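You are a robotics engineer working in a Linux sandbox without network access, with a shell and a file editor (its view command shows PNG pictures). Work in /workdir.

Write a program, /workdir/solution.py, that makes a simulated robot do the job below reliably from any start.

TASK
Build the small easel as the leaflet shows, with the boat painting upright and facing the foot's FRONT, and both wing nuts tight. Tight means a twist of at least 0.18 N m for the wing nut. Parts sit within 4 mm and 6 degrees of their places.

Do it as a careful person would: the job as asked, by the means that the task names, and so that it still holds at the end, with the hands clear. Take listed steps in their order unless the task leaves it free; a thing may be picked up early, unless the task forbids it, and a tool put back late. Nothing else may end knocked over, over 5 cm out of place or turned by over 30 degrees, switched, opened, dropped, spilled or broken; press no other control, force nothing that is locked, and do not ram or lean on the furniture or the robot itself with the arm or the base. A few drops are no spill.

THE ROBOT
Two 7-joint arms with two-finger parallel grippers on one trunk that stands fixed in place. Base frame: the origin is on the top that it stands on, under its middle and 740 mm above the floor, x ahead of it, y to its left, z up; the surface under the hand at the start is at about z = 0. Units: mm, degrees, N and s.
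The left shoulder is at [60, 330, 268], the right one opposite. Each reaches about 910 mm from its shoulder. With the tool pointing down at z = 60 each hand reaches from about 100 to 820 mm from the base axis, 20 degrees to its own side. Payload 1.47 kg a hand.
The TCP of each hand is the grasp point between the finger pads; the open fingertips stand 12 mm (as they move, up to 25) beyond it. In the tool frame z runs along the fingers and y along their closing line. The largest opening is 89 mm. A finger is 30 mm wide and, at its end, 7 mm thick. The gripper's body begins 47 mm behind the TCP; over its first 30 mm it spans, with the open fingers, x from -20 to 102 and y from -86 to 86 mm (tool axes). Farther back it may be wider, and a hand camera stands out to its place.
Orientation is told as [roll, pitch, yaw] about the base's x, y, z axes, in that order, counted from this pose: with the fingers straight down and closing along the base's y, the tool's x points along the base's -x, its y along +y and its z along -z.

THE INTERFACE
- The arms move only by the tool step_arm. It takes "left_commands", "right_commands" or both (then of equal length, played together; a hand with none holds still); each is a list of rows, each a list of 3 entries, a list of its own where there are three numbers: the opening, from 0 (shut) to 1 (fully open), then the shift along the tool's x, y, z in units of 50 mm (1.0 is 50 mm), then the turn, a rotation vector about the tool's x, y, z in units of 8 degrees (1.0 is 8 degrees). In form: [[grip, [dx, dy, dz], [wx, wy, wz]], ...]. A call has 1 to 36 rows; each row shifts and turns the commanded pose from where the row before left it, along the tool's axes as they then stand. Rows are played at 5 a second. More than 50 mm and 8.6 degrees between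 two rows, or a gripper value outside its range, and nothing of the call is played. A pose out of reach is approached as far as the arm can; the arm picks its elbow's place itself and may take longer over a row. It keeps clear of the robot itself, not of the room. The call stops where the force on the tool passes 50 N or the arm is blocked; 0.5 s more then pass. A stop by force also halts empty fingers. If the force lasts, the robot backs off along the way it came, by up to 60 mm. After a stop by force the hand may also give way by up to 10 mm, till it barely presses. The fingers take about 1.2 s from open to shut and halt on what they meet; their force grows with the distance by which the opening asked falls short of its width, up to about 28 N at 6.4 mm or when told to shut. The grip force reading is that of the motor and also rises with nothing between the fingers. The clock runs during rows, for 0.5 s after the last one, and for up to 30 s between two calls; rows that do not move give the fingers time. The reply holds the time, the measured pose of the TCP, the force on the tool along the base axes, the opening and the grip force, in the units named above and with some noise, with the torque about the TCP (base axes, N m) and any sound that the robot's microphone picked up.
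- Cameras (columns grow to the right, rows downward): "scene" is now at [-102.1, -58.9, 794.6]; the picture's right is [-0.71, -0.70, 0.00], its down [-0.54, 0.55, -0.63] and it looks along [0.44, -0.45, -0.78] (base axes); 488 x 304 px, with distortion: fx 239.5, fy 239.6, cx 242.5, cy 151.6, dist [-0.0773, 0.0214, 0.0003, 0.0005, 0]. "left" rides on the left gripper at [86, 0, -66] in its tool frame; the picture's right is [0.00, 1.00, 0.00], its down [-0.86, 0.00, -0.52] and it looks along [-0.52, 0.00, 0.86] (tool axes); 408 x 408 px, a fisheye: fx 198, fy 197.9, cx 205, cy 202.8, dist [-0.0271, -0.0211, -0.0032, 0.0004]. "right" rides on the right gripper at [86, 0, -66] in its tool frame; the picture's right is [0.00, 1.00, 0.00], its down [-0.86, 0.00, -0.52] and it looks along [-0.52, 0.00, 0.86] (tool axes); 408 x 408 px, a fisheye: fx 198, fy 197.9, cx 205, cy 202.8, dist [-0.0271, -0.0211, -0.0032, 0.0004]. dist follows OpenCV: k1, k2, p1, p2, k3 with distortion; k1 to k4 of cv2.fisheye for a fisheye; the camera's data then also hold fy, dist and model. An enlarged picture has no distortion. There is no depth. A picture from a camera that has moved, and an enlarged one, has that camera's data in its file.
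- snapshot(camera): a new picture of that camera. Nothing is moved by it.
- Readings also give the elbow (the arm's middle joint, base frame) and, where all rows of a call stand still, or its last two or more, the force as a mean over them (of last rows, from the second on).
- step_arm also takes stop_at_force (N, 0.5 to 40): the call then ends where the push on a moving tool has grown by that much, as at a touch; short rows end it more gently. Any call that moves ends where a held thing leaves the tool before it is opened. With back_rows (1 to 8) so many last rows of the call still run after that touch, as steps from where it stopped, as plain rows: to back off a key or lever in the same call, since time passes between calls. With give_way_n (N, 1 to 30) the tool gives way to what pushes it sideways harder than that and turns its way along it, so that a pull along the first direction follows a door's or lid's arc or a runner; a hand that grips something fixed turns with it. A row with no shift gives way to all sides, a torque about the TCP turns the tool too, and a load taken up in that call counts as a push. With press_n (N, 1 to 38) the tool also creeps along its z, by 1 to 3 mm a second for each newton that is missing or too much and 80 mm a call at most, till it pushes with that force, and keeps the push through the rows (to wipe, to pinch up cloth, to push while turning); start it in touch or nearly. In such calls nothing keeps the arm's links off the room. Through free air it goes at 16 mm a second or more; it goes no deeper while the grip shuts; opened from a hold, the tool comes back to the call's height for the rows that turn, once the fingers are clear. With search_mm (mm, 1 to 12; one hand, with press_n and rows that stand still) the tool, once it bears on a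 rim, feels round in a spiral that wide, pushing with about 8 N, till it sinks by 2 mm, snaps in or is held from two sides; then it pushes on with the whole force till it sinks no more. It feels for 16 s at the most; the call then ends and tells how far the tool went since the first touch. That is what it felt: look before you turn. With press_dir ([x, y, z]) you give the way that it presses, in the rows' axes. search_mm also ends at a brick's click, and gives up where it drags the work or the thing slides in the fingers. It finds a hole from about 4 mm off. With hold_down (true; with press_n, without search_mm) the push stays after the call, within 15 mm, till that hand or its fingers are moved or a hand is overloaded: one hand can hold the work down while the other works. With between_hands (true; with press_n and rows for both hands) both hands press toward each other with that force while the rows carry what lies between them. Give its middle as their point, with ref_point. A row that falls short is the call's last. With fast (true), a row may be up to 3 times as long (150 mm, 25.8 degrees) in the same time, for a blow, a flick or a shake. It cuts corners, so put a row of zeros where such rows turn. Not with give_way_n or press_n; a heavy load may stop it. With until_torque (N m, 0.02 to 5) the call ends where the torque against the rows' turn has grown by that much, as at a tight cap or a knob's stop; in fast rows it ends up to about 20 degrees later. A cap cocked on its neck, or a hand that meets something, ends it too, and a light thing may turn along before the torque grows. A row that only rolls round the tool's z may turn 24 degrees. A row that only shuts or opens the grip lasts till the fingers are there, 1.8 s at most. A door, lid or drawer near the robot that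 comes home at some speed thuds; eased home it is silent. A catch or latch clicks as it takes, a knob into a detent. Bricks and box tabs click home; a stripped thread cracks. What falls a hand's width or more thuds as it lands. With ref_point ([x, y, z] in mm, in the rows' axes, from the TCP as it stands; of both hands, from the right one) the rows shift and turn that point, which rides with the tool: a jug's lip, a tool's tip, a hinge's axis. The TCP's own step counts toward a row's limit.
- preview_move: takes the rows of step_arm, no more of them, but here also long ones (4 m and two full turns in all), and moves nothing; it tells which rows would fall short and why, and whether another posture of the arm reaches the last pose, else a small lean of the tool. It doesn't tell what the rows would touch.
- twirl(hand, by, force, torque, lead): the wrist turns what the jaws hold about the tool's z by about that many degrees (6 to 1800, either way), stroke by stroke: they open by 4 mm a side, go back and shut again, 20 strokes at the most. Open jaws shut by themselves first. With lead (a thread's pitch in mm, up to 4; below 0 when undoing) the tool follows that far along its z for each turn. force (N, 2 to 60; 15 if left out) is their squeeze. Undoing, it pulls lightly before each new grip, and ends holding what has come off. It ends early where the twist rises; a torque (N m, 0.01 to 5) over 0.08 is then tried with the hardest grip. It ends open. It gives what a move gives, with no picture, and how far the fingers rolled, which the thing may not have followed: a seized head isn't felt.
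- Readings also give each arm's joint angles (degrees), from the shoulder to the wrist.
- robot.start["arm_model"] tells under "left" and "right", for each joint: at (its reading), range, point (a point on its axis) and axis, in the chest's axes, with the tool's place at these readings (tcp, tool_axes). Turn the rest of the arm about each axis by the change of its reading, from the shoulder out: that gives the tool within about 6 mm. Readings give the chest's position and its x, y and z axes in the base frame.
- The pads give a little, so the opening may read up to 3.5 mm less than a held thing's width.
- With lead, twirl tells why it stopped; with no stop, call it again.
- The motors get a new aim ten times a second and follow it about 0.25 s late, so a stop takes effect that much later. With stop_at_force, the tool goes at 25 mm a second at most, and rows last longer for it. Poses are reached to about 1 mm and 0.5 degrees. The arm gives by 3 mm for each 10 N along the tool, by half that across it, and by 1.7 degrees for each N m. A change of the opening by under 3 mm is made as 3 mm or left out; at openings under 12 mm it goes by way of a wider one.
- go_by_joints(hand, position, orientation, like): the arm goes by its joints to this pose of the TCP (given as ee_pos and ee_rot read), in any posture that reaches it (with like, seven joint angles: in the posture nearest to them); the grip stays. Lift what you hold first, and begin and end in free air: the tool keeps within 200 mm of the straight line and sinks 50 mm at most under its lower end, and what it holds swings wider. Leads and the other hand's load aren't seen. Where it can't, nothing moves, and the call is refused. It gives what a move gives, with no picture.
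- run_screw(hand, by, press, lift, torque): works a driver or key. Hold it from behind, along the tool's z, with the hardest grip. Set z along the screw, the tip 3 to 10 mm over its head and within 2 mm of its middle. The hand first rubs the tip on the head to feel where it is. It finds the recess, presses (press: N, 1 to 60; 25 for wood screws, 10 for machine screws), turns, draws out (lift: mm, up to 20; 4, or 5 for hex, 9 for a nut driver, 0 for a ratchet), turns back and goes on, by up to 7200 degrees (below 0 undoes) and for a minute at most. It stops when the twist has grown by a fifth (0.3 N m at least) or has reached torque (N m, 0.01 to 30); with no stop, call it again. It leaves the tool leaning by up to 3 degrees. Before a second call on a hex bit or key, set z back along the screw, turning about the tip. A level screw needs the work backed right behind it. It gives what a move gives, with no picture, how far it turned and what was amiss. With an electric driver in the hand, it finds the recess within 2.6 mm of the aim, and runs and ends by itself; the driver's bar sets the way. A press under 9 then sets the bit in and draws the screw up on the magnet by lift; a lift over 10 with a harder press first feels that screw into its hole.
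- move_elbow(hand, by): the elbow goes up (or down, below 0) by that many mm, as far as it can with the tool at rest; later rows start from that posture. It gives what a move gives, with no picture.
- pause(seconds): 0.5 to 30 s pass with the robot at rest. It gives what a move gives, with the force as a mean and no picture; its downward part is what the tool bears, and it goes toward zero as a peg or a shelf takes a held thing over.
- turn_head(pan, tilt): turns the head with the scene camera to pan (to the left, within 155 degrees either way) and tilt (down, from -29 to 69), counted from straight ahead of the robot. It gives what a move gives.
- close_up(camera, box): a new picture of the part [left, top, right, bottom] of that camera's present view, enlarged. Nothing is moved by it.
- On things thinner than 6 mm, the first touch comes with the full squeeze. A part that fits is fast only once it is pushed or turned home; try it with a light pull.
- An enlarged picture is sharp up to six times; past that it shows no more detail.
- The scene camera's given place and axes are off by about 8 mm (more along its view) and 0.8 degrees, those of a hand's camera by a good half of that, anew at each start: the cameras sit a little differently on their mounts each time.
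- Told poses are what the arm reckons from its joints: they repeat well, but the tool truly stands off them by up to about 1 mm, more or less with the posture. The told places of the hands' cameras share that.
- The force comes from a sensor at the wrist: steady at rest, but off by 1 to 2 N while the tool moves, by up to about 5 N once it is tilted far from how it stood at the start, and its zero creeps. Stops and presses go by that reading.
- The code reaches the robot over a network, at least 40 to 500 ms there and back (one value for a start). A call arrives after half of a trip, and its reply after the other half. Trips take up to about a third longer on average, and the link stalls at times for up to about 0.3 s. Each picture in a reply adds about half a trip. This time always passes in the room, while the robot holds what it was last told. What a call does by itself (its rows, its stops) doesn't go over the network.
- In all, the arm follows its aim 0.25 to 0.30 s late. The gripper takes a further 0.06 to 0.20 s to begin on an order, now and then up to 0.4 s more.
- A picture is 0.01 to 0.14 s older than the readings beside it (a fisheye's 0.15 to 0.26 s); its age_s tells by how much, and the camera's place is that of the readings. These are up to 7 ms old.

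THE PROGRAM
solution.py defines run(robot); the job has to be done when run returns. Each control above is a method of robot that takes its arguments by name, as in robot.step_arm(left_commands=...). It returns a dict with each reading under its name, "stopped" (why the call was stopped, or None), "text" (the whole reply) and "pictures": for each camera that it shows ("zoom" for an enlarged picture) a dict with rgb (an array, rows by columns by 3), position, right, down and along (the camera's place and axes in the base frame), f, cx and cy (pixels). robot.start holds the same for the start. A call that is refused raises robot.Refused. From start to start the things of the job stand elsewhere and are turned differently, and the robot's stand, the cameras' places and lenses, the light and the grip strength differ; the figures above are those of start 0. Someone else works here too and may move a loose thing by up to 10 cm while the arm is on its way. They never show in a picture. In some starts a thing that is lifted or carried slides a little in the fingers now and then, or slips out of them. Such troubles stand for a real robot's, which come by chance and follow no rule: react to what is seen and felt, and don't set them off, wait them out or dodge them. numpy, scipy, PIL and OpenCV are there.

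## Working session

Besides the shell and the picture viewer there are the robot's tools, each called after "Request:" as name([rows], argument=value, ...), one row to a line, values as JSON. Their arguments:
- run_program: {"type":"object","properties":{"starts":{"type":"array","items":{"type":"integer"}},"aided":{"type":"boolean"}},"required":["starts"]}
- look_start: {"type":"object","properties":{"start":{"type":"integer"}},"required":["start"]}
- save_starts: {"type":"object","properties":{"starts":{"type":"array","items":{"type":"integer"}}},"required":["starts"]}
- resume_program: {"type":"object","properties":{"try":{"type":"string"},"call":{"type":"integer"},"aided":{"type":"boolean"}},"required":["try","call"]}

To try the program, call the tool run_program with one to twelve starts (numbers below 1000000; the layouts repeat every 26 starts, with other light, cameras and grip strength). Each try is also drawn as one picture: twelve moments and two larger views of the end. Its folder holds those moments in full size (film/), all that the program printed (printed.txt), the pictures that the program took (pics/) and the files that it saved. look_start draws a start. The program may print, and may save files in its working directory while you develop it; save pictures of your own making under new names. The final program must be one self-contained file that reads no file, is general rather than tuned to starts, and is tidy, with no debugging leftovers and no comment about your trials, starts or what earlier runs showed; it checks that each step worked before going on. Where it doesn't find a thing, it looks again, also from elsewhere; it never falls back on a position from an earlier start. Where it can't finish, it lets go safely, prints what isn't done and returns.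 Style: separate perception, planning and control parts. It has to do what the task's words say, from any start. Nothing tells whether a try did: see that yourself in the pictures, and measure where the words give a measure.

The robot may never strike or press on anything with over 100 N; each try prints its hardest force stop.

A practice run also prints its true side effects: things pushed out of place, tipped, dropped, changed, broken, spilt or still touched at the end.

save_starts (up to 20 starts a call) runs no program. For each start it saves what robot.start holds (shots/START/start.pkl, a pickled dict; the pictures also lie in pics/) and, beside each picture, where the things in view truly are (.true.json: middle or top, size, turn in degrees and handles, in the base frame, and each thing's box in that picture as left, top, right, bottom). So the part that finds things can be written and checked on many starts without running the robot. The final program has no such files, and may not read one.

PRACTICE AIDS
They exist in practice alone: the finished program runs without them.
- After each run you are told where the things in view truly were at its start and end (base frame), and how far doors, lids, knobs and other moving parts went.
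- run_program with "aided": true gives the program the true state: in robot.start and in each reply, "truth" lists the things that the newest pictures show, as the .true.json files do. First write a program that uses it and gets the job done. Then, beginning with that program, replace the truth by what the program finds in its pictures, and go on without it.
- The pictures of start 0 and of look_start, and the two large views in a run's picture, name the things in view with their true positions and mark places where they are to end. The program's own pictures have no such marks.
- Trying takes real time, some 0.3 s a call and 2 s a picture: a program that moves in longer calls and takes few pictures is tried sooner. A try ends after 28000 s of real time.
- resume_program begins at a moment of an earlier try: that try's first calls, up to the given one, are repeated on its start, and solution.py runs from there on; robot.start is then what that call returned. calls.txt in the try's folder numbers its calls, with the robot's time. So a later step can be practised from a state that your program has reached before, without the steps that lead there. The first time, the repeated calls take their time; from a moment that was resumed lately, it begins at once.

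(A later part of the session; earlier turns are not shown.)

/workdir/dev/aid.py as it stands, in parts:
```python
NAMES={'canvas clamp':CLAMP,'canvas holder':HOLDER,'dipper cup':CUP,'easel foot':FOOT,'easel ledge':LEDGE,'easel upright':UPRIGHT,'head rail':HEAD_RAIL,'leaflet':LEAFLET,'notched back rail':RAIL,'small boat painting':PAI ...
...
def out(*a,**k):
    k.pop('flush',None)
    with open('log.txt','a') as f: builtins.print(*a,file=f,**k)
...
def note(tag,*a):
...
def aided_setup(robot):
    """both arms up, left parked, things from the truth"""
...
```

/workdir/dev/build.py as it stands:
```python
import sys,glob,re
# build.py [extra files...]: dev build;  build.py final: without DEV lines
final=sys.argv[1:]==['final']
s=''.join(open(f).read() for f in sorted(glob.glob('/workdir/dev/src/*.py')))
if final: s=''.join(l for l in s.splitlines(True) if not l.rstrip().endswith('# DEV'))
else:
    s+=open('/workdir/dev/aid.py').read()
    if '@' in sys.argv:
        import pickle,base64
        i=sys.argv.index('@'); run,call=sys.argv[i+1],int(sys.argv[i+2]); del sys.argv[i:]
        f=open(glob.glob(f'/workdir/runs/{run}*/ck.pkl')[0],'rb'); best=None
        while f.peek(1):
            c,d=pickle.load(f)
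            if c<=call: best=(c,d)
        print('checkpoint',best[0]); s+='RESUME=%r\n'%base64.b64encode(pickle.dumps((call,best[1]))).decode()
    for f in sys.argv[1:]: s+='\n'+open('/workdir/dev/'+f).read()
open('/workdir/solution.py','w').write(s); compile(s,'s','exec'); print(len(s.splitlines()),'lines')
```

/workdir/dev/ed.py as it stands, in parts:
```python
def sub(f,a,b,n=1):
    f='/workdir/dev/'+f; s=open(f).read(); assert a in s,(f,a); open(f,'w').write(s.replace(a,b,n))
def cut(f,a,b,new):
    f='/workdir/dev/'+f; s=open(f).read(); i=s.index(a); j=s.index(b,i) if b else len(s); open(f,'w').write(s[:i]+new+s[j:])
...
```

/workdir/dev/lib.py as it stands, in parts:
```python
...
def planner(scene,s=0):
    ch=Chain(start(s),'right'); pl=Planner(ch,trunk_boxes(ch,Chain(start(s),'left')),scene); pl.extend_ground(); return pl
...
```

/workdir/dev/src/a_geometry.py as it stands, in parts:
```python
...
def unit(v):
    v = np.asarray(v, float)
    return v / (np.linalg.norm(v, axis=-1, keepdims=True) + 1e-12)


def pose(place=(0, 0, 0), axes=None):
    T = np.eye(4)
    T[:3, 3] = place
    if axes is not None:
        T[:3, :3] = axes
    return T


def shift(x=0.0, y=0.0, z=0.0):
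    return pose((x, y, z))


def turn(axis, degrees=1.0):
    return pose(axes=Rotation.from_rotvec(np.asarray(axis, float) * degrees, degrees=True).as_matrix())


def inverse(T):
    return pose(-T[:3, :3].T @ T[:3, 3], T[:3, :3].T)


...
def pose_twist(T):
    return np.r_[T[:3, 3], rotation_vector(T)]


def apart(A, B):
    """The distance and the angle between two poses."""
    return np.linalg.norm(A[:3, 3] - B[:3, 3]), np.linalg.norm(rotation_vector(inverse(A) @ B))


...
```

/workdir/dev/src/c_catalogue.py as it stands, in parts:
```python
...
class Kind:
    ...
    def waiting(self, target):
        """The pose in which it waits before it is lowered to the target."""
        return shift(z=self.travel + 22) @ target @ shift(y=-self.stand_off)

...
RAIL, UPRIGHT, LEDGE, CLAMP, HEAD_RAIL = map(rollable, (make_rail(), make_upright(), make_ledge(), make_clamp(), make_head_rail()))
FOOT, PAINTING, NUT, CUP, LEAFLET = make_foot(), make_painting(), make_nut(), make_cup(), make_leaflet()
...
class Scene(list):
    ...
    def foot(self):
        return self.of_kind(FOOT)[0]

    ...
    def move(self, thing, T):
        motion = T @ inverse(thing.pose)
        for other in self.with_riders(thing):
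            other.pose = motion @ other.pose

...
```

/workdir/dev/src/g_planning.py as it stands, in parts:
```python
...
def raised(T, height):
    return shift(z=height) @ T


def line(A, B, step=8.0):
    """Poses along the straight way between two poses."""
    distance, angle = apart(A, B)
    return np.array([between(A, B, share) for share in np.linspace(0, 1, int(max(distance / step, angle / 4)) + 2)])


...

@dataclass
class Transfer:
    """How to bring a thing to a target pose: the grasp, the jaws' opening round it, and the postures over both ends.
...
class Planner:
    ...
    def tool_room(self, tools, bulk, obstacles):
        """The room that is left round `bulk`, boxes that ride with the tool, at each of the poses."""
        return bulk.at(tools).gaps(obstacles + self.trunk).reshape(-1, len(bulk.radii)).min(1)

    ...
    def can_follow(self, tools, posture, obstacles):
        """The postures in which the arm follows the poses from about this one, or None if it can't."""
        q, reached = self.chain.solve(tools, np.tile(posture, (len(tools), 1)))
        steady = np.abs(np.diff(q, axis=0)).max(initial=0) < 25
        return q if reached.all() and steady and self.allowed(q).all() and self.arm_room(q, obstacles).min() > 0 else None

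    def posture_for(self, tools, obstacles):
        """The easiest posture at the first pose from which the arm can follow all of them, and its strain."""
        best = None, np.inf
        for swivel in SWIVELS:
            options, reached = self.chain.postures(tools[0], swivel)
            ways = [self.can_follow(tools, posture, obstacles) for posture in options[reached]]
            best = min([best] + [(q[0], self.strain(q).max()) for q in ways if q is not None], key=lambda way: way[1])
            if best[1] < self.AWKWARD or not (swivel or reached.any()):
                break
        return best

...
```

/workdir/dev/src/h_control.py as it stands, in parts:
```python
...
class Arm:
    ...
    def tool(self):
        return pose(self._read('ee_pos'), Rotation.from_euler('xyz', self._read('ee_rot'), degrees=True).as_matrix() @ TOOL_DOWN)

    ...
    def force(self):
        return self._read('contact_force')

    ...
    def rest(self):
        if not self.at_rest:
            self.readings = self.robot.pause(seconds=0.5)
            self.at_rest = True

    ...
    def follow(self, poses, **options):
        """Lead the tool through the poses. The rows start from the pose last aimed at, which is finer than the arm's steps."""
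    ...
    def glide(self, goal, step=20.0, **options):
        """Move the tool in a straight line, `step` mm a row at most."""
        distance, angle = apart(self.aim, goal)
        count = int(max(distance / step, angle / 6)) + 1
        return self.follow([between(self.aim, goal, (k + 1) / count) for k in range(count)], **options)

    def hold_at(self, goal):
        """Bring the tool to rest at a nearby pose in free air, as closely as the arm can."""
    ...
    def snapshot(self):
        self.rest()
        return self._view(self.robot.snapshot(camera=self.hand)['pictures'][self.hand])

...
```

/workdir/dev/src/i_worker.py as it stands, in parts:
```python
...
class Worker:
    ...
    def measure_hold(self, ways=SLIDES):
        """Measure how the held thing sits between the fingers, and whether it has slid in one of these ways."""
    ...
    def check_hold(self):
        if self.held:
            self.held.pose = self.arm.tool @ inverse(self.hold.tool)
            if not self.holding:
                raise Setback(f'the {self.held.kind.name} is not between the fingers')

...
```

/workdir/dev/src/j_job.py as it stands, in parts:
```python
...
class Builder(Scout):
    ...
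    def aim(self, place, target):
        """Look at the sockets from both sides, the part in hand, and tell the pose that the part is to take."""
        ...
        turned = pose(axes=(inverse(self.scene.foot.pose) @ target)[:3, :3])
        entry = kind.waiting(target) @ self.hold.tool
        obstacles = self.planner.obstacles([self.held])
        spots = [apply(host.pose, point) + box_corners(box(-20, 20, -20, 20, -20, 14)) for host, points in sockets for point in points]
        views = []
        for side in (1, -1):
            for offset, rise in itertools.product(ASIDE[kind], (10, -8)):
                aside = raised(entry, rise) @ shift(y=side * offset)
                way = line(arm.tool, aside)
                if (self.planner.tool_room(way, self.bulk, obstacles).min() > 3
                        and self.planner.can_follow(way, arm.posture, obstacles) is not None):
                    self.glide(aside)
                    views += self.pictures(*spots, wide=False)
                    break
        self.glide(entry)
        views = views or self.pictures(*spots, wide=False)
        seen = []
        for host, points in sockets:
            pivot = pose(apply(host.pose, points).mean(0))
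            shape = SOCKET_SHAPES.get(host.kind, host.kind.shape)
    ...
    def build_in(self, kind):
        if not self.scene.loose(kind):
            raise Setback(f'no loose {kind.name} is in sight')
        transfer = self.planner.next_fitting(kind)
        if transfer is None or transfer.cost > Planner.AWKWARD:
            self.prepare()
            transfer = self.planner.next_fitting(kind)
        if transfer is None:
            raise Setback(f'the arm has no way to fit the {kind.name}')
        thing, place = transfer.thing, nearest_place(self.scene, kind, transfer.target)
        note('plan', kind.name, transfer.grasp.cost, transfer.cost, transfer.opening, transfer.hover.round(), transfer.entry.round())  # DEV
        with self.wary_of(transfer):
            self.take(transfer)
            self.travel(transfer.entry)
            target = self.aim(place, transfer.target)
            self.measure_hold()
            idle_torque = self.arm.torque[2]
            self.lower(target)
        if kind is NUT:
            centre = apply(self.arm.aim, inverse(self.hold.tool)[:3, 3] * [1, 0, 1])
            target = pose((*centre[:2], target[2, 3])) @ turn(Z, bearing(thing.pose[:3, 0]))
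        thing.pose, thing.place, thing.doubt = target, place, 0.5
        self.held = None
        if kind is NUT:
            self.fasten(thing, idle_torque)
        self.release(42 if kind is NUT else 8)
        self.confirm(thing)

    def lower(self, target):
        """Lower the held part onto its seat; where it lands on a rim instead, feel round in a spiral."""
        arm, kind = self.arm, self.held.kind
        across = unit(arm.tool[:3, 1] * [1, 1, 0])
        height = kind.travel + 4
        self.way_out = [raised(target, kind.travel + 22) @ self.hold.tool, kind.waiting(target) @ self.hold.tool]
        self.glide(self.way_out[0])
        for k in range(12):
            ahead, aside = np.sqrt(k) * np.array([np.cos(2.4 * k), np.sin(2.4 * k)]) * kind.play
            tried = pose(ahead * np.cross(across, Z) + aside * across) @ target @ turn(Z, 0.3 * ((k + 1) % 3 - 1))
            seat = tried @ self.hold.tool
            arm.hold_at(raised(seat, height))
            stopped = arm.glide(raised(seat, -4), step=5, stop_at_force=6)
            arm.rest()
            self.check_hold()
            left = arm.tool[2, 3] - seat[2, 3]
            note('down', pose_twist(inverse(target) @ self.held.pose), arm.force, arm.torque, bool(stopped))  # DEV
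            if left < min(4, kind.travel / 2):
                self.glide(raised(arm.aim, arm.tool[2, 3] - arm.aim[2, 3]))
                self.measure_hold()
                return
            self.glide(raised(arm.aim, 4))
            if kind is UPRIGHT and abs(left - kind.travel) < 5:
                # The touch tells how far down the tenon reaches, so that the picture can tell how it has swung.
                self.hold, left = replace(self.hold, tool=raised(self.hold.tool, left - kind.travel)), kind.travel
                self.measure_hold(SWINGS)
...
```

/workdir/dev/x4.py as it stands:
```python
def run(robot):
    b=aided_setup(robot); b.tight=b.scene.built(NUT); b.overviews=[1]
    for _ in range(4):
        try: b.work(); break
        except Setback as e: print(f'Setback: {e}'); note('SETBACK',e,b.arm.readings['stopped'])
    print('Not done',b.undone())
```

Request:
resume_program(try="059_start163", call=258, aided=true)

```text
start 163: the program ran to its end; ended at 950 s after 350 calls; force stops 0; side effects: ez back is still touched; picture: runs/060_start163/film.png
truly, at the start (base frame, mm): easel foot middle [551.0, -260.0, 22.0], turned 136.0 degrees; notched back rail middle [394.0, -6.0, 13.0], turned -127.0 degrees; easel upright middle [698.0, -296.0, 7.0], turned 136.0 degrees; dipper cup middle [499.0, 0.0, 16.0], turned -67.0 degrees; easel upright middle [720.0, -377.0, 7.0], turned 148.0 degrees; dipper cup middle [471.0, -362.0, 16.0], turned -11.0 degrees; easel ledge middle [732.0, -517.0, 11.0], turned -125.0 degrees; small boat painting middle [296.0, -157.0, 68.0], turned 163.0 degrees; canvas clamp middle [666.0, -135.0, 11.0], turned -48.0 degrees; head rail middle [482.0, -157.0, 6.0], turned -133.0 degrees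; wing nut middle [396.0, 84.0, 11.0], turned -171.0 degrees; wing nut middle [320.0, 44.0, 9.0], turned -86.0 degrees; leaflet middle [370.0, -564.0, 133.0], turned 129.0 degrees; canvas holder middle [296.0, -157.0, 15.0], turned 163.0 degrees
truly, at the end (base frame, mm): easel foot middle [545.0, -256.0, 22.0], turned 139.0 degrees; notched back rail middle [510.0, -297.0, 75.0], turned 139.0 degrees; easel upright middle [698.0, -296.0, 7.0], turned 136.0 degrees; dipper cup middle [499.0, 0.0, 16.0], turned -67.0 degrees; easel upright middle [720.0, -377.0, 7.0], turned 148.0 degrees; dipper cup middle [471.0, -362.0, 16.0], turned -11.0 degrees; easel ledge middle [732.0, -517.0, 11.0], turned -125.0 degrees; small boat painting middle [296.0, -157.0, 68.0], turned 163.0 degrees; canvas clamp middle [666.0, -135.0, 11.0], turned -48.0 degrees; head rail middle [251.0, 100.0, 6.0], turned -140.0 degrees; wing nut middle [396.0, 84.0, 11.0], turned -171.0 degrees; wing nut middle [325.0, 24.0, 11.0], turned -119.0 degrees; canvas holder middle [296.0, -157.0, 15.0], turned 163.0 degrees; leaflet middle [370.0, -564.0, 133.0], turned 129.0 degrees
, 138.0, 1)] 
    [([547.0, -256.0, 22.0], 139.0, 0), ([512.0, -296.0, 29.0], 138.0, 0)] 
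    [([549.0, -254.0, 22.0], 138.0, 0), ([513.0, -295.0, 18.0], 138.0, 1)]
-1 -0.6 4 left 10.7 [(np.float64(4.2), None, [1.2, 0.9, 3.4]), (np.float64(0.9), None, [1.2, 0.2, 3.0])] 
    [([548.0, -255.0, 22.0], 138.0, 0), ([511.0, -297.0, 65.0], 139.0, 1)] 
    [([548.0, -255.0, 22.0], 139.0, 0), ([511.0, -297.0, 28.0], 138.0, 3)] 
    [([549.0, -255.0, 22.0], 138.0, 0), ([512.0, -296.0, 18.0], 138.0, 1)]
1.2 0 2.5 left 12.3 [(np.float64(1.8), None, [1.0, 0.7, 2.9])] 
    [([548.0, -256.0, 22.0], 138.0, 0), ([511.0, -296.0, 67.0], 139.0, 1)] 
    [([548.0, -256.0, 22.0], 138.0, 0), ([513.0, -296.0, 29.0], 138.0, 1)] 
    [([549.0, -254.0, 22.0], 138.0, 0), ([512.0, -296.0, 19.0], 138.0, 1)]
0 0.7 2.5 left 12.0 [(np.float64(11.6), None, [0.3, -0.5, 0.1]), (np.float64(11.4), None, [1.7, 1.0, 2.6]), (np.float64(1.9), None, [1.4, 0.8, 2.4])] 
    [([548.0, -255.0, 22.0], 138.0, 0), ([511.0, -297.0, 66.0], 138.0, 0)] 
    [([548.0, -255.0, 22.0], 138.0, 0), ([512.0, -297.0, 29.0], 139.0, 0)] 
    [([549.0, -254.0, 22.0], 139.0, 0), ([512.0, -296.0, 19.0], 139.0, 0)]
-1 0.6 2.5 left 11.5 [(np.float64(3.3), None, [1.7, 1.2, 2.6])] 
    [([547.0, -255.0, 22.0], 139.0, 0), ([512.0, -297.0, 67.0], 139.0, 0)] 
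    [([547.0, -255.0, 22.0], 139.0, 0), ([511.0, -297.0, 29.0], 140.0, 4)] 
    [([547.0, -254.0, 22.0], 140.0, 0), ([512.0, -297.0, 21.0], 140.0, 3)]
1 -0.6 2.5 left 9.4 [(np.float64(2.4), None, [1.8, 1.6, 2.2])] 
    [([546.0, -255.0, 22.0], 140.0, 0), ([511.0, -296.0, 67.0], 140.0, 3)] 
    [([546.0, -254.0, 22.0], 140.0, 0), ([512.0, -296.0, 28.0], 140.0, 4)] 
    [([547.0, -253.0, 22.0], 140.0, 0), ([512.0, -296.0, 21.0], 140.0, 3)]
0 1.2 4 left 10.6 [(np.float64(10.5), None, [1.0, 1.5, 3.4]), (np.float64(9.6), None, [1.3, 0.8, 3.2]), (np.float64(9.6), None, [1.5, 0.9, 3.1])] 
    [([546.0, -254.0, 22.0], 140.0, 0), ([510.0, -297.0, 68.0], 140.0, 3)] 
    [([546.0, -254.0, 22.0], 140.0, 0), ([511.0, -296.0, 29.0], 141.0, 0)] 
    [([546.0, -254.0, 22.0], 140.0, 0), ([511.0, -295.0, 28.0], 141.0, 1)]
0 -1.2 4 left 12.8 [(np.float64(12.6), None, [0.3, 0.0, 3.6]), (np.float64(12.4), None, [0.6, 0.8, 3.6]), (np.float64(8.2), None, [1.5, 1.8, 2.4])] 
    [([545.0, -255.0, 22.0], 140.0, 0), ([510.0, -296.0, 64.0], 140.0, 2)] 
    [([545.0, -255.0, 22.0], 140.0, 0), ([510.0, -296.0, 29.0], 139.0, 1)] 
    [([545.0, -255.0, 22.0], 140.0, 0), ([511.0, -297.0, 25.0], 139.0, 4)]
```

```bash
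cd /workdir; cat runs/060_start163/printed.txt | cut -c1-220 | grep -v '^    ' ; grep -E "socket|hold#|SLID" runs/060_start163/log.txt | cut -c1-120 | head -30
```

```text
1.2 0 4 left 11.6 [(np.float64(9.2), None, [1.9, 0.6, 2.7]), (np.float64(-0.6), None, [0.6, -0.8, 2.7])] 
-1.2 0 4 left 11.4 [(np.float64(6.5), None, [1.2, 0.0, 3.5]), (np.float64(6.5), None, [1.3, 0.4, 2.5]), (np.float64(6.4), None, [0.9, 0.3, 2.5])] 
0 0.7 4 left 10.5 [(np.float64(8.5), None, [0.5, 0.9, 3.4]), (np.float64(7.7), None, [1.3, 0.6, 3.5]), (np.float64(7.2), None, [1.5, 0.2, 3.5])] 
0 -0.7 4 left 11.2 [(np.float64(-0.6), None, [1.4, 0.9, 3.3])] 
1 0.6 4 left 11.6 [(np.float64(7.1), None, [0.9, 1.3, 3.3]), (np.float64(6.1), None, [2.1, 1.3, 2.5]), (np.float64(1.3), None, [0.8, 1.8, 2.4])] 
-1 0.6 4 left 11.8 [(np.float64(10.5), None, [1.3, -0.1, 4.1]), (np.float64(1.9), None, [0.5, -0.1, -0.5])] 
1 -0.6 4 left 12.4 [(np.float64(10.0), None, [0.7, -0.1, 3.1]), (np.float64(0.9), None, [1.0, 0.0, 3.6])] 
-1 -0.6 4 left 10.7 [(np.float64(4.2), None, [1.2, 0.9, 3.4]), (np.float64(0.9), None, [1.2, 0.2, 3.0])] 
1.2 0 2.5 left 12.3 [(np.float64(1.8), None, [1.0, 0.7, 2.9])] 
0 0.7 2.5 left 12.0 [(np.float64(11.6), None, [0.3, -0.5, 0.1]), (np.float64(11.4), None, [1.7, 1.0, 2.6]), (np.float64(1.9), None, [1.4, 0.8, 2.4])] 
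-1 0.6 2.5 left 11.5 [(np.float64(3.3), None, [1.7, 1.2, 2.6])] 
1 -0.6 2.5 left 9.4 [(np.float64(2.4), None, [1.8, 1.6, 2.2])] 
0 1.2 4 left 10.6 [(np.float64(10.5), None, [1.0, 1.5, 3.4]), (np.float64(9.6), None, [1.3, 0.8, 3.2]), (np.float64(9.6), None, [1.5, 0.9, 3.1])] 
0 -1.2 4 left 12.8 [(np.float64(12.6), None, [0.3, 0.0, 3.6]), (np.float64(12.4), None, [0.6, 0.8, 3.6]), (np.float64(8.2), None, [1.5, 1.8, 2.4])] 
[267] socket#1 foot sup 1.00 n 485 [ 0.16 -0.19  0.08 -0.04 -0.01  0.01]
[269] hold#2 back rail sup 0.89 n 49 [ 0.97 -0.28  0.16 -0.02 -0.22 -0.02]
[290] socket#3 foot sup 0.99 n 476 [-0.37  2.19 -0.46  0.26  0.07  0.21]
[292] hold#4 back rail sup 0.96 n 54 [-0.23  0.08 -0.02  0.01  0.01  0.05]
[317] socket#5 foot sup 1.00 n 498 [-0.7  -0.48  0.05  0.18  0.11  0.28]
[319] SLID#6 back rail sup 0.92 n 49 [-0.1  -0.49 -0.01 -0.06 -4.44  0.  ]
[344] socket#7 foot sup 1.00 n 460 [-2.37  0.53 -0.13  0.19  0.11  0.39]
[346] SLID#8 back rail sup 0.94 n 46 [-2.74  0.43 -2.64  0.06  0.08  0.29]
[367] socket#9 foot sup 1.00 n 447 [-0.02  0.    0.19  0.07  0.06 -0.21]
[369] SLID#10 back rail sup 0.98 n 50 [-0.12 -0.12 -1.1  -0.02 -2.06 -0.01]
[396] socket#11 foot sup 1.00 n 420 [ 0.7   0.79 -0.21  0.15  0.08  0.99]
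[398] SLID#12 back rail sup 0.98 n 49 [-0.13 -0.08 -1.8  -0.01  1.13 -0.  ]
[419] socket#13 foot sup 1.00 n 455 [-0.43 -0.34 -0.08  0.25  0.07  0.94]
[421] SLID#14 back rail sup 0.94 n 49 [-0.16 -0.17 -1.12 -0.02 -2.26 -0.07]
[442] socket#15 foot sup 1.00 n 416 [ 0.88  1.03  0.04  0.06  0.05 -0.31]
[444] hold#16 back rail sup 0.94 n 49 [ 0.2   0.24  0.05  0.03 -0.09  0.02]
[467] socket#17 foot sup 1.00 n 431 [ 0.36 -1.11 -0.18  0.15  0.08 -0.12]
[469] SLID#18 back rail sup 0.98 n 51 [-0.03 -0.19 -1.   -0.03 -0.59  0.01]
[490] socket#19 foot sup 1.00 n 416 [ 0.43  0.75 -0.    0.17  0.08  0.11]
[492] hold#20 back rail sup 0.96 n 51 [-0.01  0.13  0.1   0.02 -0.08 -0.08]
[517] socket#21 foot sup 1.00 n 426 [-0.25 -0.42 -0.09  0.22  0.07  1.13]
[519] hold#22 back rail sup 0.91 n 48 [ 0.1   0.09  0.04  0.01 -0.07 -0.04]
[540] socket#23 foot sup 1.00 n 434 [-1.11 -0.56  0.02  0.14  0.08  0.74]
[542] SLID#24 back rail sup 0.94 n 49 [-0.44  0.12  0.24  0.02 -3.59  0.01]
[561] socket#25 foot sup 0.99 n 405 [ 0.01  0.82 -0.08  0.21  0.04 -0.53]
[563] SLID#26 back rail sup 0.92 n 47 [-0.41  0.05 -0.38  0.01 -3.42 -0.04]
[588] socket#27 foot sup 1.00 n 410 [-0.77 -0.6  -0.01  0.03  0.09  0.43]
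[590] hold#28 back rail sup 0.94 n 50 [-0.29 -0.44  0.15 -0.06 -0.03  0.  ]
```

```bash
cd /workdir/dev; cat > x10.py <<'E'
def foot_truth(b):
    r=b.arm.robot.snapshot(camera='right')
    return [(t['centre'],t['yaw'],t['tilt']) for t in r.get('truth',[]) if NAMES.get(t['name']) in (FOOT,RAIL)]
def tipped(target,tilt,aside,height):
    edge=shift(y=8,z=12)
    return target@shift(y=aside,z=height)@edge@turn(X,-tilt)@inverse(edge)
def run(robot):
    b=aided_setup(robot); arm=b.arm; place=RAIL.places[0]
    t0=min((b.scene.foot.pose@place@T for T in RAIL.twins),key=lambda T:apart(T,arm.tool@inverse(b.hold.tool))[1]); tw=inverse(b.scene.foot.pose@place)@t0
    for dy,yaw in [(0,0),(1.2,0),(-1.2,0),(0,.7),(0,-.7),(.7,.5),(-.7,.5),(.7,-.5),(-.7,-.5),(0,1.2),(0,-1.2),(0,0)]:
        target=b.aim(place,b.scene.foot.pose@place@tw); b.measure_hold()
        before=foot_truth(b)
        T=target@shift(y=dy)@turn(Z,yaw); H=b.hold.tool; res=[]
        arm.hold_at(tipped(T,15,-2.2,34)@H)
        st=arm.glide(tipped(T,15,-2.2,10)@H,step=5,stop_at_force=6); arm.rest(); res.append((bool(st),pose_twist(inverse(target)@arm.tool@inverse(H)).round(1).tolist(),arm.force.tolist()))
        st=arm.follow([tipped(T,15,a,10)@H for a in(-1.2,-.2,.8,1.8)]+[tipped(T,t,1.8+.6*(1-t/15),10)@H for t in np.linspace(15,0,7)[1:]],stop_at_force=8); arm.rest()
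        res.append((bool(st),pose_twist(inverse(target)@arm.tool@inverse(H)).round(1).tolist(),arm.force.tolist()))
        mid=foot_truth(b)
        st=arm.glide(tipped(T,0,2.2,-4)@H,step=5,stop_at_force=6); arm.rest(); res.append((bool(st),pose_twist(inverse(target)@arm.tool@inverse(H)).round(1).tolist(),arm.force.tolist()))
        out('RES',dy,yaw,*res,before,mid,foot_truth(b),sep='\n     ')
        arm.glide(raised(arm.aim,50),step=8)
E
python build.py x10.py @ 059_start163 258
```

```text
checkpoint 258
2804 lines
```

Request:
resume_program(try="059_start163", call=258, aided=true)

```text
start 163: the program ran to its end; ended at 742 s after 286 calls; force stops 0; side effects: ez back is still touched; picture: runs/061_start163/film.png
truly, at the start (base frame, mm): easel foot middle [551.0, -260.0, 22.0], turned 136.0 degrees; notched back rail middle [394.0, -6.0, 13.0], turned -127.0 degrees; easel upright middle [698.0, -296.0, 7.0], turned 136.0 degrees; dipper cup middle [499.0, 0.0, 16.0], turned -67.0 degrees; easel upright middle [720.0, -377.0, 7.0], turned 148.0 degrees; dipper cup middle [471.0, -362.0, 16.0], turned -11.0 degrees; easel ledge middle [732.0, -517.0, 11.0], turned -125.0 degrees; small boat painting middle [296.0, -157.0, 68.0], turned 163.0 degrees; canvas clamp middle [666.0, -135.0, 11.0], turned -48.0 degrees; head rail middle [482.0, -157.0, 6.0], turned -133.0 degrees; wing nut middle [396.0, 84.0, 11.0], turned -171.0 degrees; wing nut middle [320.0, 44.0, 9.0], turned -86.0 degrees; leaflet middle [370.0, -564.0, 133.0], turned 129.0 degrees; canvas holder middle [296.0, -157.0, 15.0], turned 163.0 degrees
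truly, at the end (base frame, mm): easel foot middle [557.0, -241.0, 22.0], turned 137.0 degrees; notched back rail middle [519.0, -281.0, 67.0], turned 137.0 degrees; easel upright middle [698.0, -296.0, 7.0], turned 136.0 degrees; dipper cup middle [499.0, 0.0, 16.0], turned -67.0 degrees; easel upright middle [720.0, -377.0, 7.0], turned 148.0 degrees; dipper cup middle [471.0, -362.0, 16.0], turned -11.0 degrees; easel ledge middle [732.0, -517.0, 11.0], turned -125.0 degrees; small boat painting middle [296.0, -157.0, 68.0], turned 163.0 degrees; canvas clamp middle [666.0, -135.0, 11.0], turned -48.0 degrees; head rail middle [251.0, 100.0, 6.0], turned -140.0 degrees; wing nut middle [396.0, 84.0, 11.0], turned -171.0 degrees; wing nut middle [325.0, 24.0, 11.0], turned -119.0 degrees; canvas holder middle [296.0, -157.0, 15.0], turned 163.0 degrees; leaflet middle [370.0, -564.0, 133.0], turned 129.0 degrees
```

```bash
cd /workdir; grep -A8 RES runs/061_start163/log.txt | grep -v '^--' | tr -d '\n' | sed 's/RES/\nRES/g' | sed 's/  */ /g' | cut -c1-420
```

```text
RES 0 0 (False, [-0.0, -5.4, 12.0, -14.8, 0.0, -0.2], [0.2, 1.1, -0.5]) (False, [0.3, 2.0, 9.6, 0.1, -0.2, -0.1], [0.5, -0.3, -0.6]) (True, [-0.1, 1.9, -0.1, 0.1, -0.2, -0.1], [0.7, -0.4, -0.1]) [([551.0, -260.0, 22.0], 136.0, 0), ([512.0, -298.0, 66.0], 136.0, 0)] [([552.0, -257.0, 22.0], 136.0, 0), ([513.0, -296.0, 27.0], 136.0, 0)] [([552.0, -257.0, 22.0], 136.0, 0), ([513.0, -296.0, 17.0], 136.0, 0)]
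RES 1.2 0 (True, [-0.1, -3.6, 21.3, -15.2, 0.0, -0.0], [0.1, 0.9, -0.5]) (True, [-0.3, -3.4, 14.7, -15.1, 0.1, 0.1], [0.6, 0.5, 4.1]) (True, [-0.2, -3.1, 14.0, -14.5, 0.2, 0.4], [-0.5, 0.2, -1.2]) [([551.0, -257.0, 22.0], 136.0, 0), ([511.0, -298.0, 67.0], 136.0, 0)] [([551.0, -258.0, 22.0], 137.0, 0), ([511.0, -295.0, 32.0], 135.0, 15)] [([551.0, -257.0, 23.0], 136.0, 0), ([512.0, -294.0, 31.0], 136.0, 14)]
RES -1.2 0 (True, [0.5, -6.7, 21.6, -15.0, -0.2, 0.2], [0.1, 1.1, -0.7]) (True, [0.5, -3.6, 16.3, -15.0, -0.2, 0.2], [-0.2, 0.5, -0.3]) (True, [1.7, -1.8, 11.9, -10.6, -0.1, 0.2], [-0.5, 0.7, -0.2]) [([550.0, -258.0, 22.0], 136.0, 0), ([511.0, -294.0, 68.0], 136.0, 4)] [([548.0, -259.0, 22.0], 137.0, 0), ([511.0, -296.0, 35.0], 135.0, 16)] [([550.0, -258.0, 25.0], 137.0, 2), ([512.0, -297.0, 30.0], 136.0, 10)]
RES 0 0.7 (False, [0.4, -5.2, 12.3, -15.1, 0.1, 0.6], [0.1, 1.1, -0.6]) (False, [0.3, 2.5, 9.4, -0.3, 0.5, 0.9], [0.2, -0.1, -0.7]) (True, [0.1, 2.5, -0.2, -0.1, 0.5, 0.9], [0.1, -0.2, -0.3]) [([549.0, -259.0, 22.0], 137.0, 0), ([510.0, -296.0, 69.0], 137.0, 4)] [([550.0, -257.0, 22.0], 138.0, 0), ([513.0, -298.0, 27.0], 138.0, 1)] [([550.0, -257.0, 22.0], 138.0, 0), ([513.0, -297.0, 17.0], 138.0, 0)]
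RES 0 -0.7 (False, [-0.2, -5.6, 12.4, -15.3, 0.3, -0.8], [-0.1, 1.4, -0.5]) (False, [-0.7, 2.1, 9.8, -0.3, 0.2, -0.9], [0.2, -0.1, -0.9]) (True, [-1.4, 1.7, -0.6, -0.1, 0.4, -0.8], [0.4, 0.1, -0.3]) [([550.0, -257.0, 22.0], 138.0, 0), ([512.0, -300.0, 66.0], 137.0, 0)] [([551.0, -255.0, 22.0], 138.0, 0), ([514.0, -295.0, 27.0], 137.0, 0)] [([551.0, -255.0, 22.0], 138.0, 0), ([514.0, -295.0, 17.0], 137.0, 0)]
RES 0.7 0.5 (False, [-0.8, -5.2, 12.1, -15.2, -0.2, 0.1], [0.3, 1.0, -0.8]) (False, [-1.3, 1.8, 9.0, -0.2, -0.1, 0.2], [0.3, 0.1, -0.7]) (True, [-0.9, 2.5, -0.3, -0.2, 0.0, 0.2], [0.1, -0.2, -0.1]) [([551.0, -255.0, 22.0], 137.0, 0), ([513.0, -297.0, 67.0], 138.0, 0)] [([552.0, -253.0, 22.0], 138.0, 0), ([515.0, -293.0, 26.0], 138.0, 0)] [([552.0, -253.0, 22.0], 138.0, 0), ([515.0, -293.0, 17.0], 138.0, 0)]
RES -0.7 0.5 (False, [-0.4, -5.7, 12.0, -15.0, 0.4, 0.5], [0.2, 1.2, -0.5]) (False, [-0.3, 1.8, 9.6, -0.3, 0.0, 0.4], [0.6, 0.2, -0.6]) (True, [-0.1, 2.2, -0.7, -0.3, 0.0, 0.4], [0.3, 0.1, -0.1]) [([552.0, -253.0, 22.0], 138.0, 0), ([513.0, -296.0, 67.0], 137.0, 0)] [([553.0, -250.0, 22.0], 138.0, 0), ([516.0, -292.0, 27.0], 138.0, 0)] [([553.0, -250.0, 22.0], 138.0, 0), ([516.0, -291.0, 17.0], 138.0, 0)]
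RES 0.7 -0.5 (False, [-0.5, -5.1, 12.5, -15.0, 0.4, -0.5], [0.3, 1.2, -0.4]) (False, [-0.9, 2.6, 10.0, 0.1, 0.0, -0.7], [0.8, 0.2, -0.2]) (True, [-0.8, 2.3, -0.4, 0.1, 0.0, -0.7], [0.8, -0.2, 0.0]) [([552.0, -251.0, 22.0], 138.0, 0), ([515.0, -293.0, 67.0], 138.0, 0)] [([554.0, -249.0, 22.0], 138.0, 0), ([516.0, -290.0, 27.0], 138.0, 0)] [([554.0, -249.0, 22.0], 138.0, 0), ([517.0, -290.0, 17.0], 138.0, 0)]
RES -0.7 -0.5 (False, [-0.6, -6.0, 11.5, -14.7, 0.1, -0.7], [0.4, 1.1, -0.3]) (False, [-0.7, 1.1, 9.2, -0.1, 0.4, -0.6], [0.5, 0.0, -0.7]) (True, [-1.0, 1.4, -0.1, -0.1, 0.3, -0.5], [0.5, 0.1, 0.1]) [([554.0, -249.0, 22.0], 138.0, 0), ([515.0, -292.0, 67.0], 138.0, 0)] [([554.0, -247.0, 22.0], 137.0, 0), ([517.0, -288.0, 27.0], 137.0, 0)] [([554.0, -247.0, 22.0], 137.0, 0), ([517.0, -288.0, 17.0], 137.0, 0)]
RES 0 1.2 (False, [-0.5, -5.6, 12.0, -14.8, -0.1, 1.3], [0.4, 0.9, -0.2]) (False, [-1.5, 2.6, 10.7, 0.0, 0.8, 1.0], [-0.2, 0.5, 3.7]) (True, [-1.8, 2.0, 6.4, -0.1, 0.3, 1.1], [0.2, 0.1, -0.2]) [([554.0, -247.0, 22.0], 137.0, 0), ([516.0, -289.0, 67.0], 138.0, 0)] [([555.0, -244.0, 22.0], 138.0, 0), ([517.0, -285.0, 28.0], 138.0, 1)] [([554.0, -244.0, 22.0], 138.0, 0), ([517.0, -285.0, 24.0], 138.0, 5)]
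RES 0 -1.2 (False, [-0.3, -5.4, 12.3, -15.3, -0.0, -1.3], [0.5, 0.7, -0.4]) (False, [-0.6, 2.3, 9.9, -0.2, -0.0, -1.2], [0.5, 0.4, -0.7]) (True, [-0.2, 1.9, -0.3, -0.2, -0.0, -1.2], [0.8, 0.5, 0.0]) [([554.0, -244.0, 22.0], 138.0, 0), ([517.0, -289.0, 67.0], 137.0, 4)] [([556.0, -242.0, 22.0], 137.0, 0), ([518.0, -282.0, 27.0], 137.0, 0)] [([556.0, -242.0, 22.0], 137.0, 0), ([518.0, -282.0, 17.0], 137.0, 0)]
RES 0 0 (False, [0.2, -5.3, 12.6, -15.1, 0.0, 0.2], [0.1, 1.2, -0.3]) (False, [0.0, 2.0, 9.9, 0.0, -0.1, 0.1], [0.1, -0.2, -0.8]) (True, [0.1, 2.0, -0.5, 0.0, -0.1, 0.1], [0.1, 0.3, 0.1]) [([556.0, -242.0, 22.0], 137.0, 0), ([517.0, -284.0, 67.0], 138.0, 0)] [([557.0, -241.0, 22.0], 137.0, 0), ([519.0, -281.0, 28.0], 137.0, 0)] [([557.0, -241.0, 22.0], 137.0, 0), ([519.0, -281.0, 17.0], 137.0, 0)]
```

```bash
cd /workdir/dev; cat ed.py; grep -c "def tipping" src/g_planning.py; cat > /tmp/e1.py <<'E'
import sys; sys.path.insert(0,'/workdir/dev')
from ed import *
sub(G,'''@dataclass
class Transfer:''','''def tipping(seat, side):
    """The back rail's poses as it hangs tipped over its slots, dips an edge in, pushes the foot square and is righted."""
    edge = shift(y=8 * side, z=12)
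    steps = np.vstack([(15, -2.2, 34), np.linspace((15, -2.2, 10), (15, 1.8, 10), 5), np.linspace((12.5, 1.9, 10), (0, 2.4, 10), 6)])
    return np.array([seat @ shift(y=side * aside, z=height) @ edge @ turn(X, -side * tilt) @ inverse(edge)
                     for tilt, aside, height in steps])


@dataclass
class Transfer:''')
sub(G,'''    def posture_for(self, tools, obstacles):''','''    def is_open(self, tools, posture, bulk, obstacles):
        """Whether the arm can follow the poses from about this posture, with a little room round the tool."""
        return self.tool_room(tools, bulk, obstacles).min() > 3 and self.can_follow(tools, posture, obstacles) is not None

    def posture_for(self, tools, obstacles):''')
sub(J,'''                way = line(arm.tool, aside)
                if (self.planner.tool_room(way, self.bulk, obstacles).min() > 3
                        and self.planner.can_follow(way, arm.posture, obstacles) is not None):
''','''                if self.planner.is_open(line(arm.tool, aside), arm.posture, self.bulk, obstacles):
''')
sub(J,"            self.lower(target)\n","            target = self.lower(target)\n")
cut(J,"    def lower(self, target):","            note('down'",'''    def sink(self, T, beyond):
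        """Lower the held part to so far beyond this pose, or till it meets something; tells how far above the pose it is."""
        tool = T @ self.hold.tool
        self.arm.glide(raised(tool, -beyond), step=5, stop_at_force=6)
        self.arm.rest()
        self.check_hold()
        return self.arm.tool[2, 3] - tool[2, 3]

    def tip_in(self, seat):
        """Start the back rail in its close slots edge first, given room; tells its seat then and how far above that it is."""
        arm, foot = self.arm, self.scene.foot
        obstacles = self.planner.obstacles([self.held, foot])
        sides = [side for side in (1, -1) if self.planner.is_open(tipping(seat, side) @ self.hold.tool, arm.posture, self.bulk, obstacles)]
        for side, along in itertools.product(sides[:1], (0, 0.6, -0.6, 1.2, -1.2, 1.8, -1.8)):
            over, dipped, *righting = tipping(seat @ shift(x=along), side)
            arm.hold_at(over @ self.hold.tool)
            short = self.sink(dipped, 0)
            note('dip', side, along, short)  # DEV
            if short < 1.5:
                arm.follow(np.array(righting) @ self.hold.tool, stop_at_force=8)
                pushed = pose((*righting[-1][:2, 3], seat[2, 3]), seat[:3, :3])
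                self.scene.move(foot, pushed @ inverse(seat) @ foot.pose)
                return pushed, righting[-1][2, 3] - seat[2, 3]
            self.glide(over @ self.hold.tool)
            self.measure_hold()
        return seat, RAIL.travel + 4

    def lower(self, target):
        """Lower the held part onto its seat, and tell its pose; where it lands on a rim instead, feel round in a spiral."""
        arm, kind = self.arm, self.held.kind
        across = unit(arm.tool[:3, 1] * [1, 1, 0])
        self.way_out = [raised(target, kind.travel + 22) @ self.hold.tool, kind.waiting(target) @ self.hold.tool]
        self.glide(self.way_out[0])
        target, height = self.tip_in(target) if kind is RAIL else (target, kind.travel + 4)
        for k in range(12):
            ahead, aside = np.sqrt(k) * np.array([np.cos(2.4 * k), np.sin(2.4 * k)]) * kind.play
            tried = pose(ahead * np.cross(across, Z) + aside * across) @ target @ turn(Z, 0.3 * ((k + 1) % 3 - 1))
            arm.hold_at(raised(tried, height) @ self.hold.tool)
            left = self.sink(tried, 4)
''')
sub(J,"arm.force, arm.torque, bool(stopped))  # DEV\n            if left <","arm.force, arm.torque)  # DEV\n            if left <")
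sub(J,'''                self.measure_hold()
                return
''','''                self.measure_hold()
                return target
''')
E
python /tmp/e1.py; sed -n '/def sink/,/def fasten/p' src/j_job.py
```

```text
def sub(f,a,b,n=1):
    f='/workdir/dev/'+f; s=open(f).read(); assert a in s,(f,a); open(f,'w').write(s.replace(a,b,n))
def cut(f,a,b,new):
    f='/workdir/dev/'+f; s=open(f).read(); i=s.index(a); j=s.index(b,i) if b else len(s); open(f,'w').write(s[:i]+new+s[j:])
A,B,C,D,E,F,G,H,I,J='src/a_geometry.py src/b_shapes.py src/c_catalogue.py src/d_vision.py src/e_search.py src/f_kinematics.py src/g_planning.py src/h_control.py src/i_worker.py src/j_job.py'.split()
0
    def sink(self, T, beyond):
        """Lower the held part to so far beyond this pose, or till it meets something; tells how far above the pose it is."""
        tool = T @ self.hold.tool
        self.arm.glide(raised(tool, -beyond), step=5, stop_at_force=6)
        self.arm.rest()
        self.check_hold()
        return self.arm.tool[2, 3] - tool[2, 3]

    def tip_in(self, seat):
        """Start the back rail in its close slots edge first, given room; tells its seat then and how far above that it is."""
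        arm, foot = self.arm, self.scene.foot
        obstacles = self.planner.obstacles([self.held, foot])
        sides = [side for side in (1, -1) if self.planner.is_open(tipping(seat, side) @ self.hold.tool, arm.posture, self.bulk, obstacles)]
        for side, along in itertools.product(sides[:1], (0, 0.6, -0.6, 1.2, -1.2, 1.8, -1.8)):
            over, dipped, *righting = tipping(seat @ shift(x=along), side)
            arm.hold_at(over @ self.hold.tool)
            short = self.sink(dipped, 0)
            note('dip', side, along, short)  # DEV
            if short < 1.5:
                arm.follow(np.array(righting) @ self.hold.tool, stop_at_force=8)
                pushed = pose((*righting[-1][:2, 3], seat[2, 3]), seat[:3, :3])
                self.scene.move(foot, pushed @ inverse(seat) @ foot.pose)
                return pushed, righting[-1][2, 3] - seat[2, 3]
            self.glide(over @ self.hold.tool)
            self.measure_hold()
        return seat, RAIL.travel + 4

    def lower(self, target):
        """Lower the held part onto its seat, and tell its pose; where it lands on a rim instead, feel round in a spiral."""
        arm, kind = self.arm, self.held.kind
        across = unit(arm.tool[:3, 1] * [1, 1, 0])
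        self.way_out = [raised(target, kind.travel + 22) @ self.hold.tool, kind.waiting(target) @ self.hold.tool]
        self.glide(self.way_out[0])
        target, height = self.tip_in(target) if kind is RAIL else (target, kind.travel + 4)
        for k in range(12):
            ahead, aside = np.sqrt(k) * np.array([np.cos(2.4 * k), np.sin(2.4 * k)]) * kind.play
            tried = pose(ahead * np.cross(across, Z) + aside * across) @ target @ turn(Z, 0.3 * ((k + 1) % 3 - 1))
            arm.hold_at(raised(tried, height) @ self.hold.tool)
            left = self.sink(tried, 4)
            note('down', pose_twist(inverse(target) @ self.held.pose), arm.force, arm.torque)  # DEV
            if left < min(4, kind.travel / 2):
                self.glide(raised(arm.aim, arm.tool[2, 3] - arm.aim[2, 3]))
                self.measure_hold()
                return target
            self.glide(raised(arm.aim, 4))
            if kind is UPRIGHT and abs(left - kind.travel) < 5:
                # The touch tells how far down the tenon reaches, so that the picture can tell how it has swung.
                self.hold, left = replace(self.hold, tool=raised(self.hold.tool, left - kind.travel)), kind.travel
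                self.measure_hold(SWINGS)
            else:
                self.measure_hold()
            height = left + 4
        raise Setback(f'the {kind.name} does not go down into its place')

    def fasten(self, nut, idle_torque):
```

```bash
cd /workdir/dev; grep -n -E "SETBACK|plan ledge|fallen" ../runs/059_start160/log.txt | head -5 | cut -c1-200; python build.py x4.py @ 059_start160 375
```

```text
82:[356] plan ledge 3 3.36 28 [-13.  14.   0. 123.   0.  43.  27.] [13. 24.  0. 73.  0. 83. 43.]
87:[375] SETBACK the ledge is not between the fingers stopped in row 4 (right hand): the held thing left the tool; the commanded pose is now the measured one [ 609.1 -245.3  310.8] 0.0
93:[439] SETBACK no loose ledge is in sight None [ 613.9 -415.   332. ] 88.9
99:[496] SETBACK no loose ledge is in sight None [ 614.1 -415.3  331.7] 88.9
105:[557] SETBACK no loose ledge is in sight None [ 614.5 -414.6  331.8] 88.9
checkpoint 375
2822 lines
```

Request:
resume_program(try="059_start160", call=375)

```text
start 160: the program ran to its end; ended at 908 s after 148 calls; force stops 0; side effects: none; picture: runs/062_start160/film.png
truly, at the start (base frame, mm): easel foot middle [622.0, -226.0, 22.0], turned 150.0 degrees; notched back rail middle [167.0, -131.0, 13.0], turned 43.0 degrees; easel upright middle [700.0, -360.0, 7.0], turned 134.0 degrees; dipper cup middle [256.0, 34.0, 16.0], turned -97.0 degrees; easel upright middle [739.0, -390.0, 7.0], turned 135.0 degrees; dipper cup middle [427.0, -250.0, 16.0], turned -89.0 degrees; easel ledge middle [830.0, -479.0, 11.0], turned -169.0 degrees; small boat painting middle [317.0, -178.0, 68.0], turned 138.0 degrees; canvas clamp middle [505.0, -99.0, 11.0], turned -143.0 degrees; head rail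 middle [442.0, -8.0, 6.0], turned -162.0 degrees; wing nut middle [377.0, 98.0, 9.0], turned -58.0 degrees; wing nut middle [318.0, 24.0, 11.0], turned -136.0 degrees; canvas holder middle [317.0, -178.0, 15.0], turned 138.0 degrees; leaflet middle [386.0, -552.0, 133.0], turned 142.0 degrees
truly, at the end (base frame, mm): easel foot middle [620.0, -227.0, 22.0], turned 150.0 degrees; notched back rail middle [593.0, -275.0, 17.0], turned -29.0 degrees; easel upright middle [562.0, -188.0, 125.0], turned -30.0 degrees; dipper cup middle [256.0, 34.0, 16.0], turned -97.0 degrees; easel upright middle [684.0, -257.0, 125.0], turned -30.0 degrees; dipper cup middle [427.0, -250.0, 16.0], turned -89.0 degrees; easel ledge middle [596.0, -257.0, 36.0], turned 146.0 degrees; small boat painting middle [317.0, -178.0, 68.0], turned 138.0 degrees; canvas clamp middle [449.0, -76.0, 11.0], turned -160.0 degrees; head rail middle [442.0, -8.0, 6.0], turned -162.0 degrees; wing nut middle [375.0, 100.0, 11.0], turned -120.0 degrees; wing nut middle [318.0, 24.0, 11.0], turned -136.0 degrees; leaflet middle [386.0, -552.0, 133.0], turned 142.0 degrees
[425] Setback: the arm has no way to fit the ledge
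[460] Setback: the arm has no way to fit the ledge
[492] Setback: the arm has no way to fit the ledge
[523] Setback: the arm has no way to fit the ledge
[523] Not done ['the ledge is not fitted', 'the painting is not fitted', 'the canvas clamp is not fitted', 'the head rail is not fitted', 'the wing nut is not fitted', 'the wing nut is not fitted', 'the dipper cup is not fitted', 'the dipper cup is not fitted']
```

```bash
cd /workdir/dev; cut -c1-180 ../runs/062_start160/log.txt | head -40; ls ../runs/062_start160 ../runs/062_start160/film
```

```text
       ledge sup 0.96 merit 0.712 low 28.7 [ 596. -257.   37.] [ 0.   -0.25 -0.97]
       ledge sup 0.95 merit 0.712 low 28.7 [ 596. -257.   37.] [ 0.   -0.25 -0.97]
       ledge sup 0.96 merit 0.710 low 28.7 [ 596. -257.   37.] [ 0.   -0.25 -0.97]
       ledge sup 0.82 merit 0.580 low 22.5 [ 596. -257.   37.] [-0.    0.24 -0.97]
       ledge sup 0.82 merit 0.570 low 22.5 [ 596. -257.   37.] [-0.    0.24 -0.97]
       ledge sup 0.80 merit 0.543 low 28.6 [ 598. -255.   46.] [-0.   -0.25  0.97]
       ledge sup 0.80 merit 0.541 low 28.6 [ 598. -255.   46.] [-0.   -0.25  0.97]
       ledge sup 0.96 merit 0.713 low 28.7 [ 596. -257.   37.] [ 0.   -0.25 -0.97]
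       ledge sup 0.96 merit 0.713 low 28.7 [ 596. -257.   37.] [ 0.   -0.25 -0.97]
       ledge sup 0.96 merit 0.713 low 28.7 [ 596. -257.   37.] [ 0.   -0.25 -0.97]
       ledge sup 0.83 merit 0.591 low 22.5 [ 596. -257.   37.] [-0.    0.25 -0.97]
       ledge sup 0.83 merit 0.590 low 22.5 [ 596. -257.   37.] [-0.    0.25 -0.97]
       ledge sup 0.80 merit 0.544 low 28.6 [ 598. -255.   46.] [-0.   -0.25  0.97]
       ledge sup 0.80 merit 0.543 low 28.6 [ 598. -255.   46.] [-0.   -0.25  0.97]
[409] fallen ledge 0.44 3 (array([ 596., -257.,   37.]), array([ 0.  , -0.25, -0.97]))
final back rail 6 0.78 228 [ 0.  -0.6  0.4 -0.   0.1  0. ] False
final upright 6 0.83 1428 [-0.2  0.3  0.4  0.   0.  -0.1] False
final upright 6 0.82 1356 [-0.2 -0.2  0.2 -0.1  0.   0. ] False
Setback: the arm has no way to fit the ledge
[425] SETBACK the arm has no way to fit the ledge None
final back rail 6 0.75 209 [-0.1 -0.8  0.2  0.1  0.  -0.5] False
final upright 6 0.82 1412 [-0.1  0.4  0.2  0.1  0.  -0.1] False
final upright 6 0.83 1379 [-0.3 -0.   0.2 -0.1  0.1 -0. ] False
Setback: the arm has no way to fit the ledge
[460] SETBACK the arm has no way to fit the ledge None
final back rail 6 0.72 224 [ 0.  -0.5  0.4  0.1  0.1  0.1] False
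final upright 6 0.85 1456 [-0.1  0.4  0.4  0.   0.  -0.1] False
final upright 6 0.85 1392 [-0.2 -0.1  0.2 -0.1  0.1 -0. ] False
Setback: the arm has no way to fit the ledge
[492] SETBACK the arm has no way to fit the ledge None
final back rail 6 0.67 202 [ 0.1 -1.   0.4  0.2 -0.  -0.5] False
final upright 6 0.84 1416 [-0.1  0.4  0.5  0.   0.  -0.1] False
final upright 6 0.81 1345 [ 0.  -0.1  0.5 -0.1  0.   0.1] False
Setback: the arm has no way to fit the ledge
[523] SETBACK the arm has no way to fit the ledge None
Not done ['the ledge is not fitted', 'the painting is not fitted', 'the canvas clamp is not fitted', 'the head rail is not fitted', 'the wing nut is not fitted', 'the wing nut is n
../runs/062_start160:
calls.txt
ck.pkl
film
film.png
k0409_fallen.pkl
k0425_inspect.pkl
k0460_inspect.pkl
k0492_inspect.pkl
k0523_inspect.pkl
log.txt
pics
printed.txt
solution.py

../runs/062_start160/film:
00_0s.png
01_39s.png
02_63s.png
03_100s.png
04_147s.png
05_199s.png
06_297s.png
07_369s.png
08_506s.png
09_717s.png
10_796s.png
11_908s.png
```

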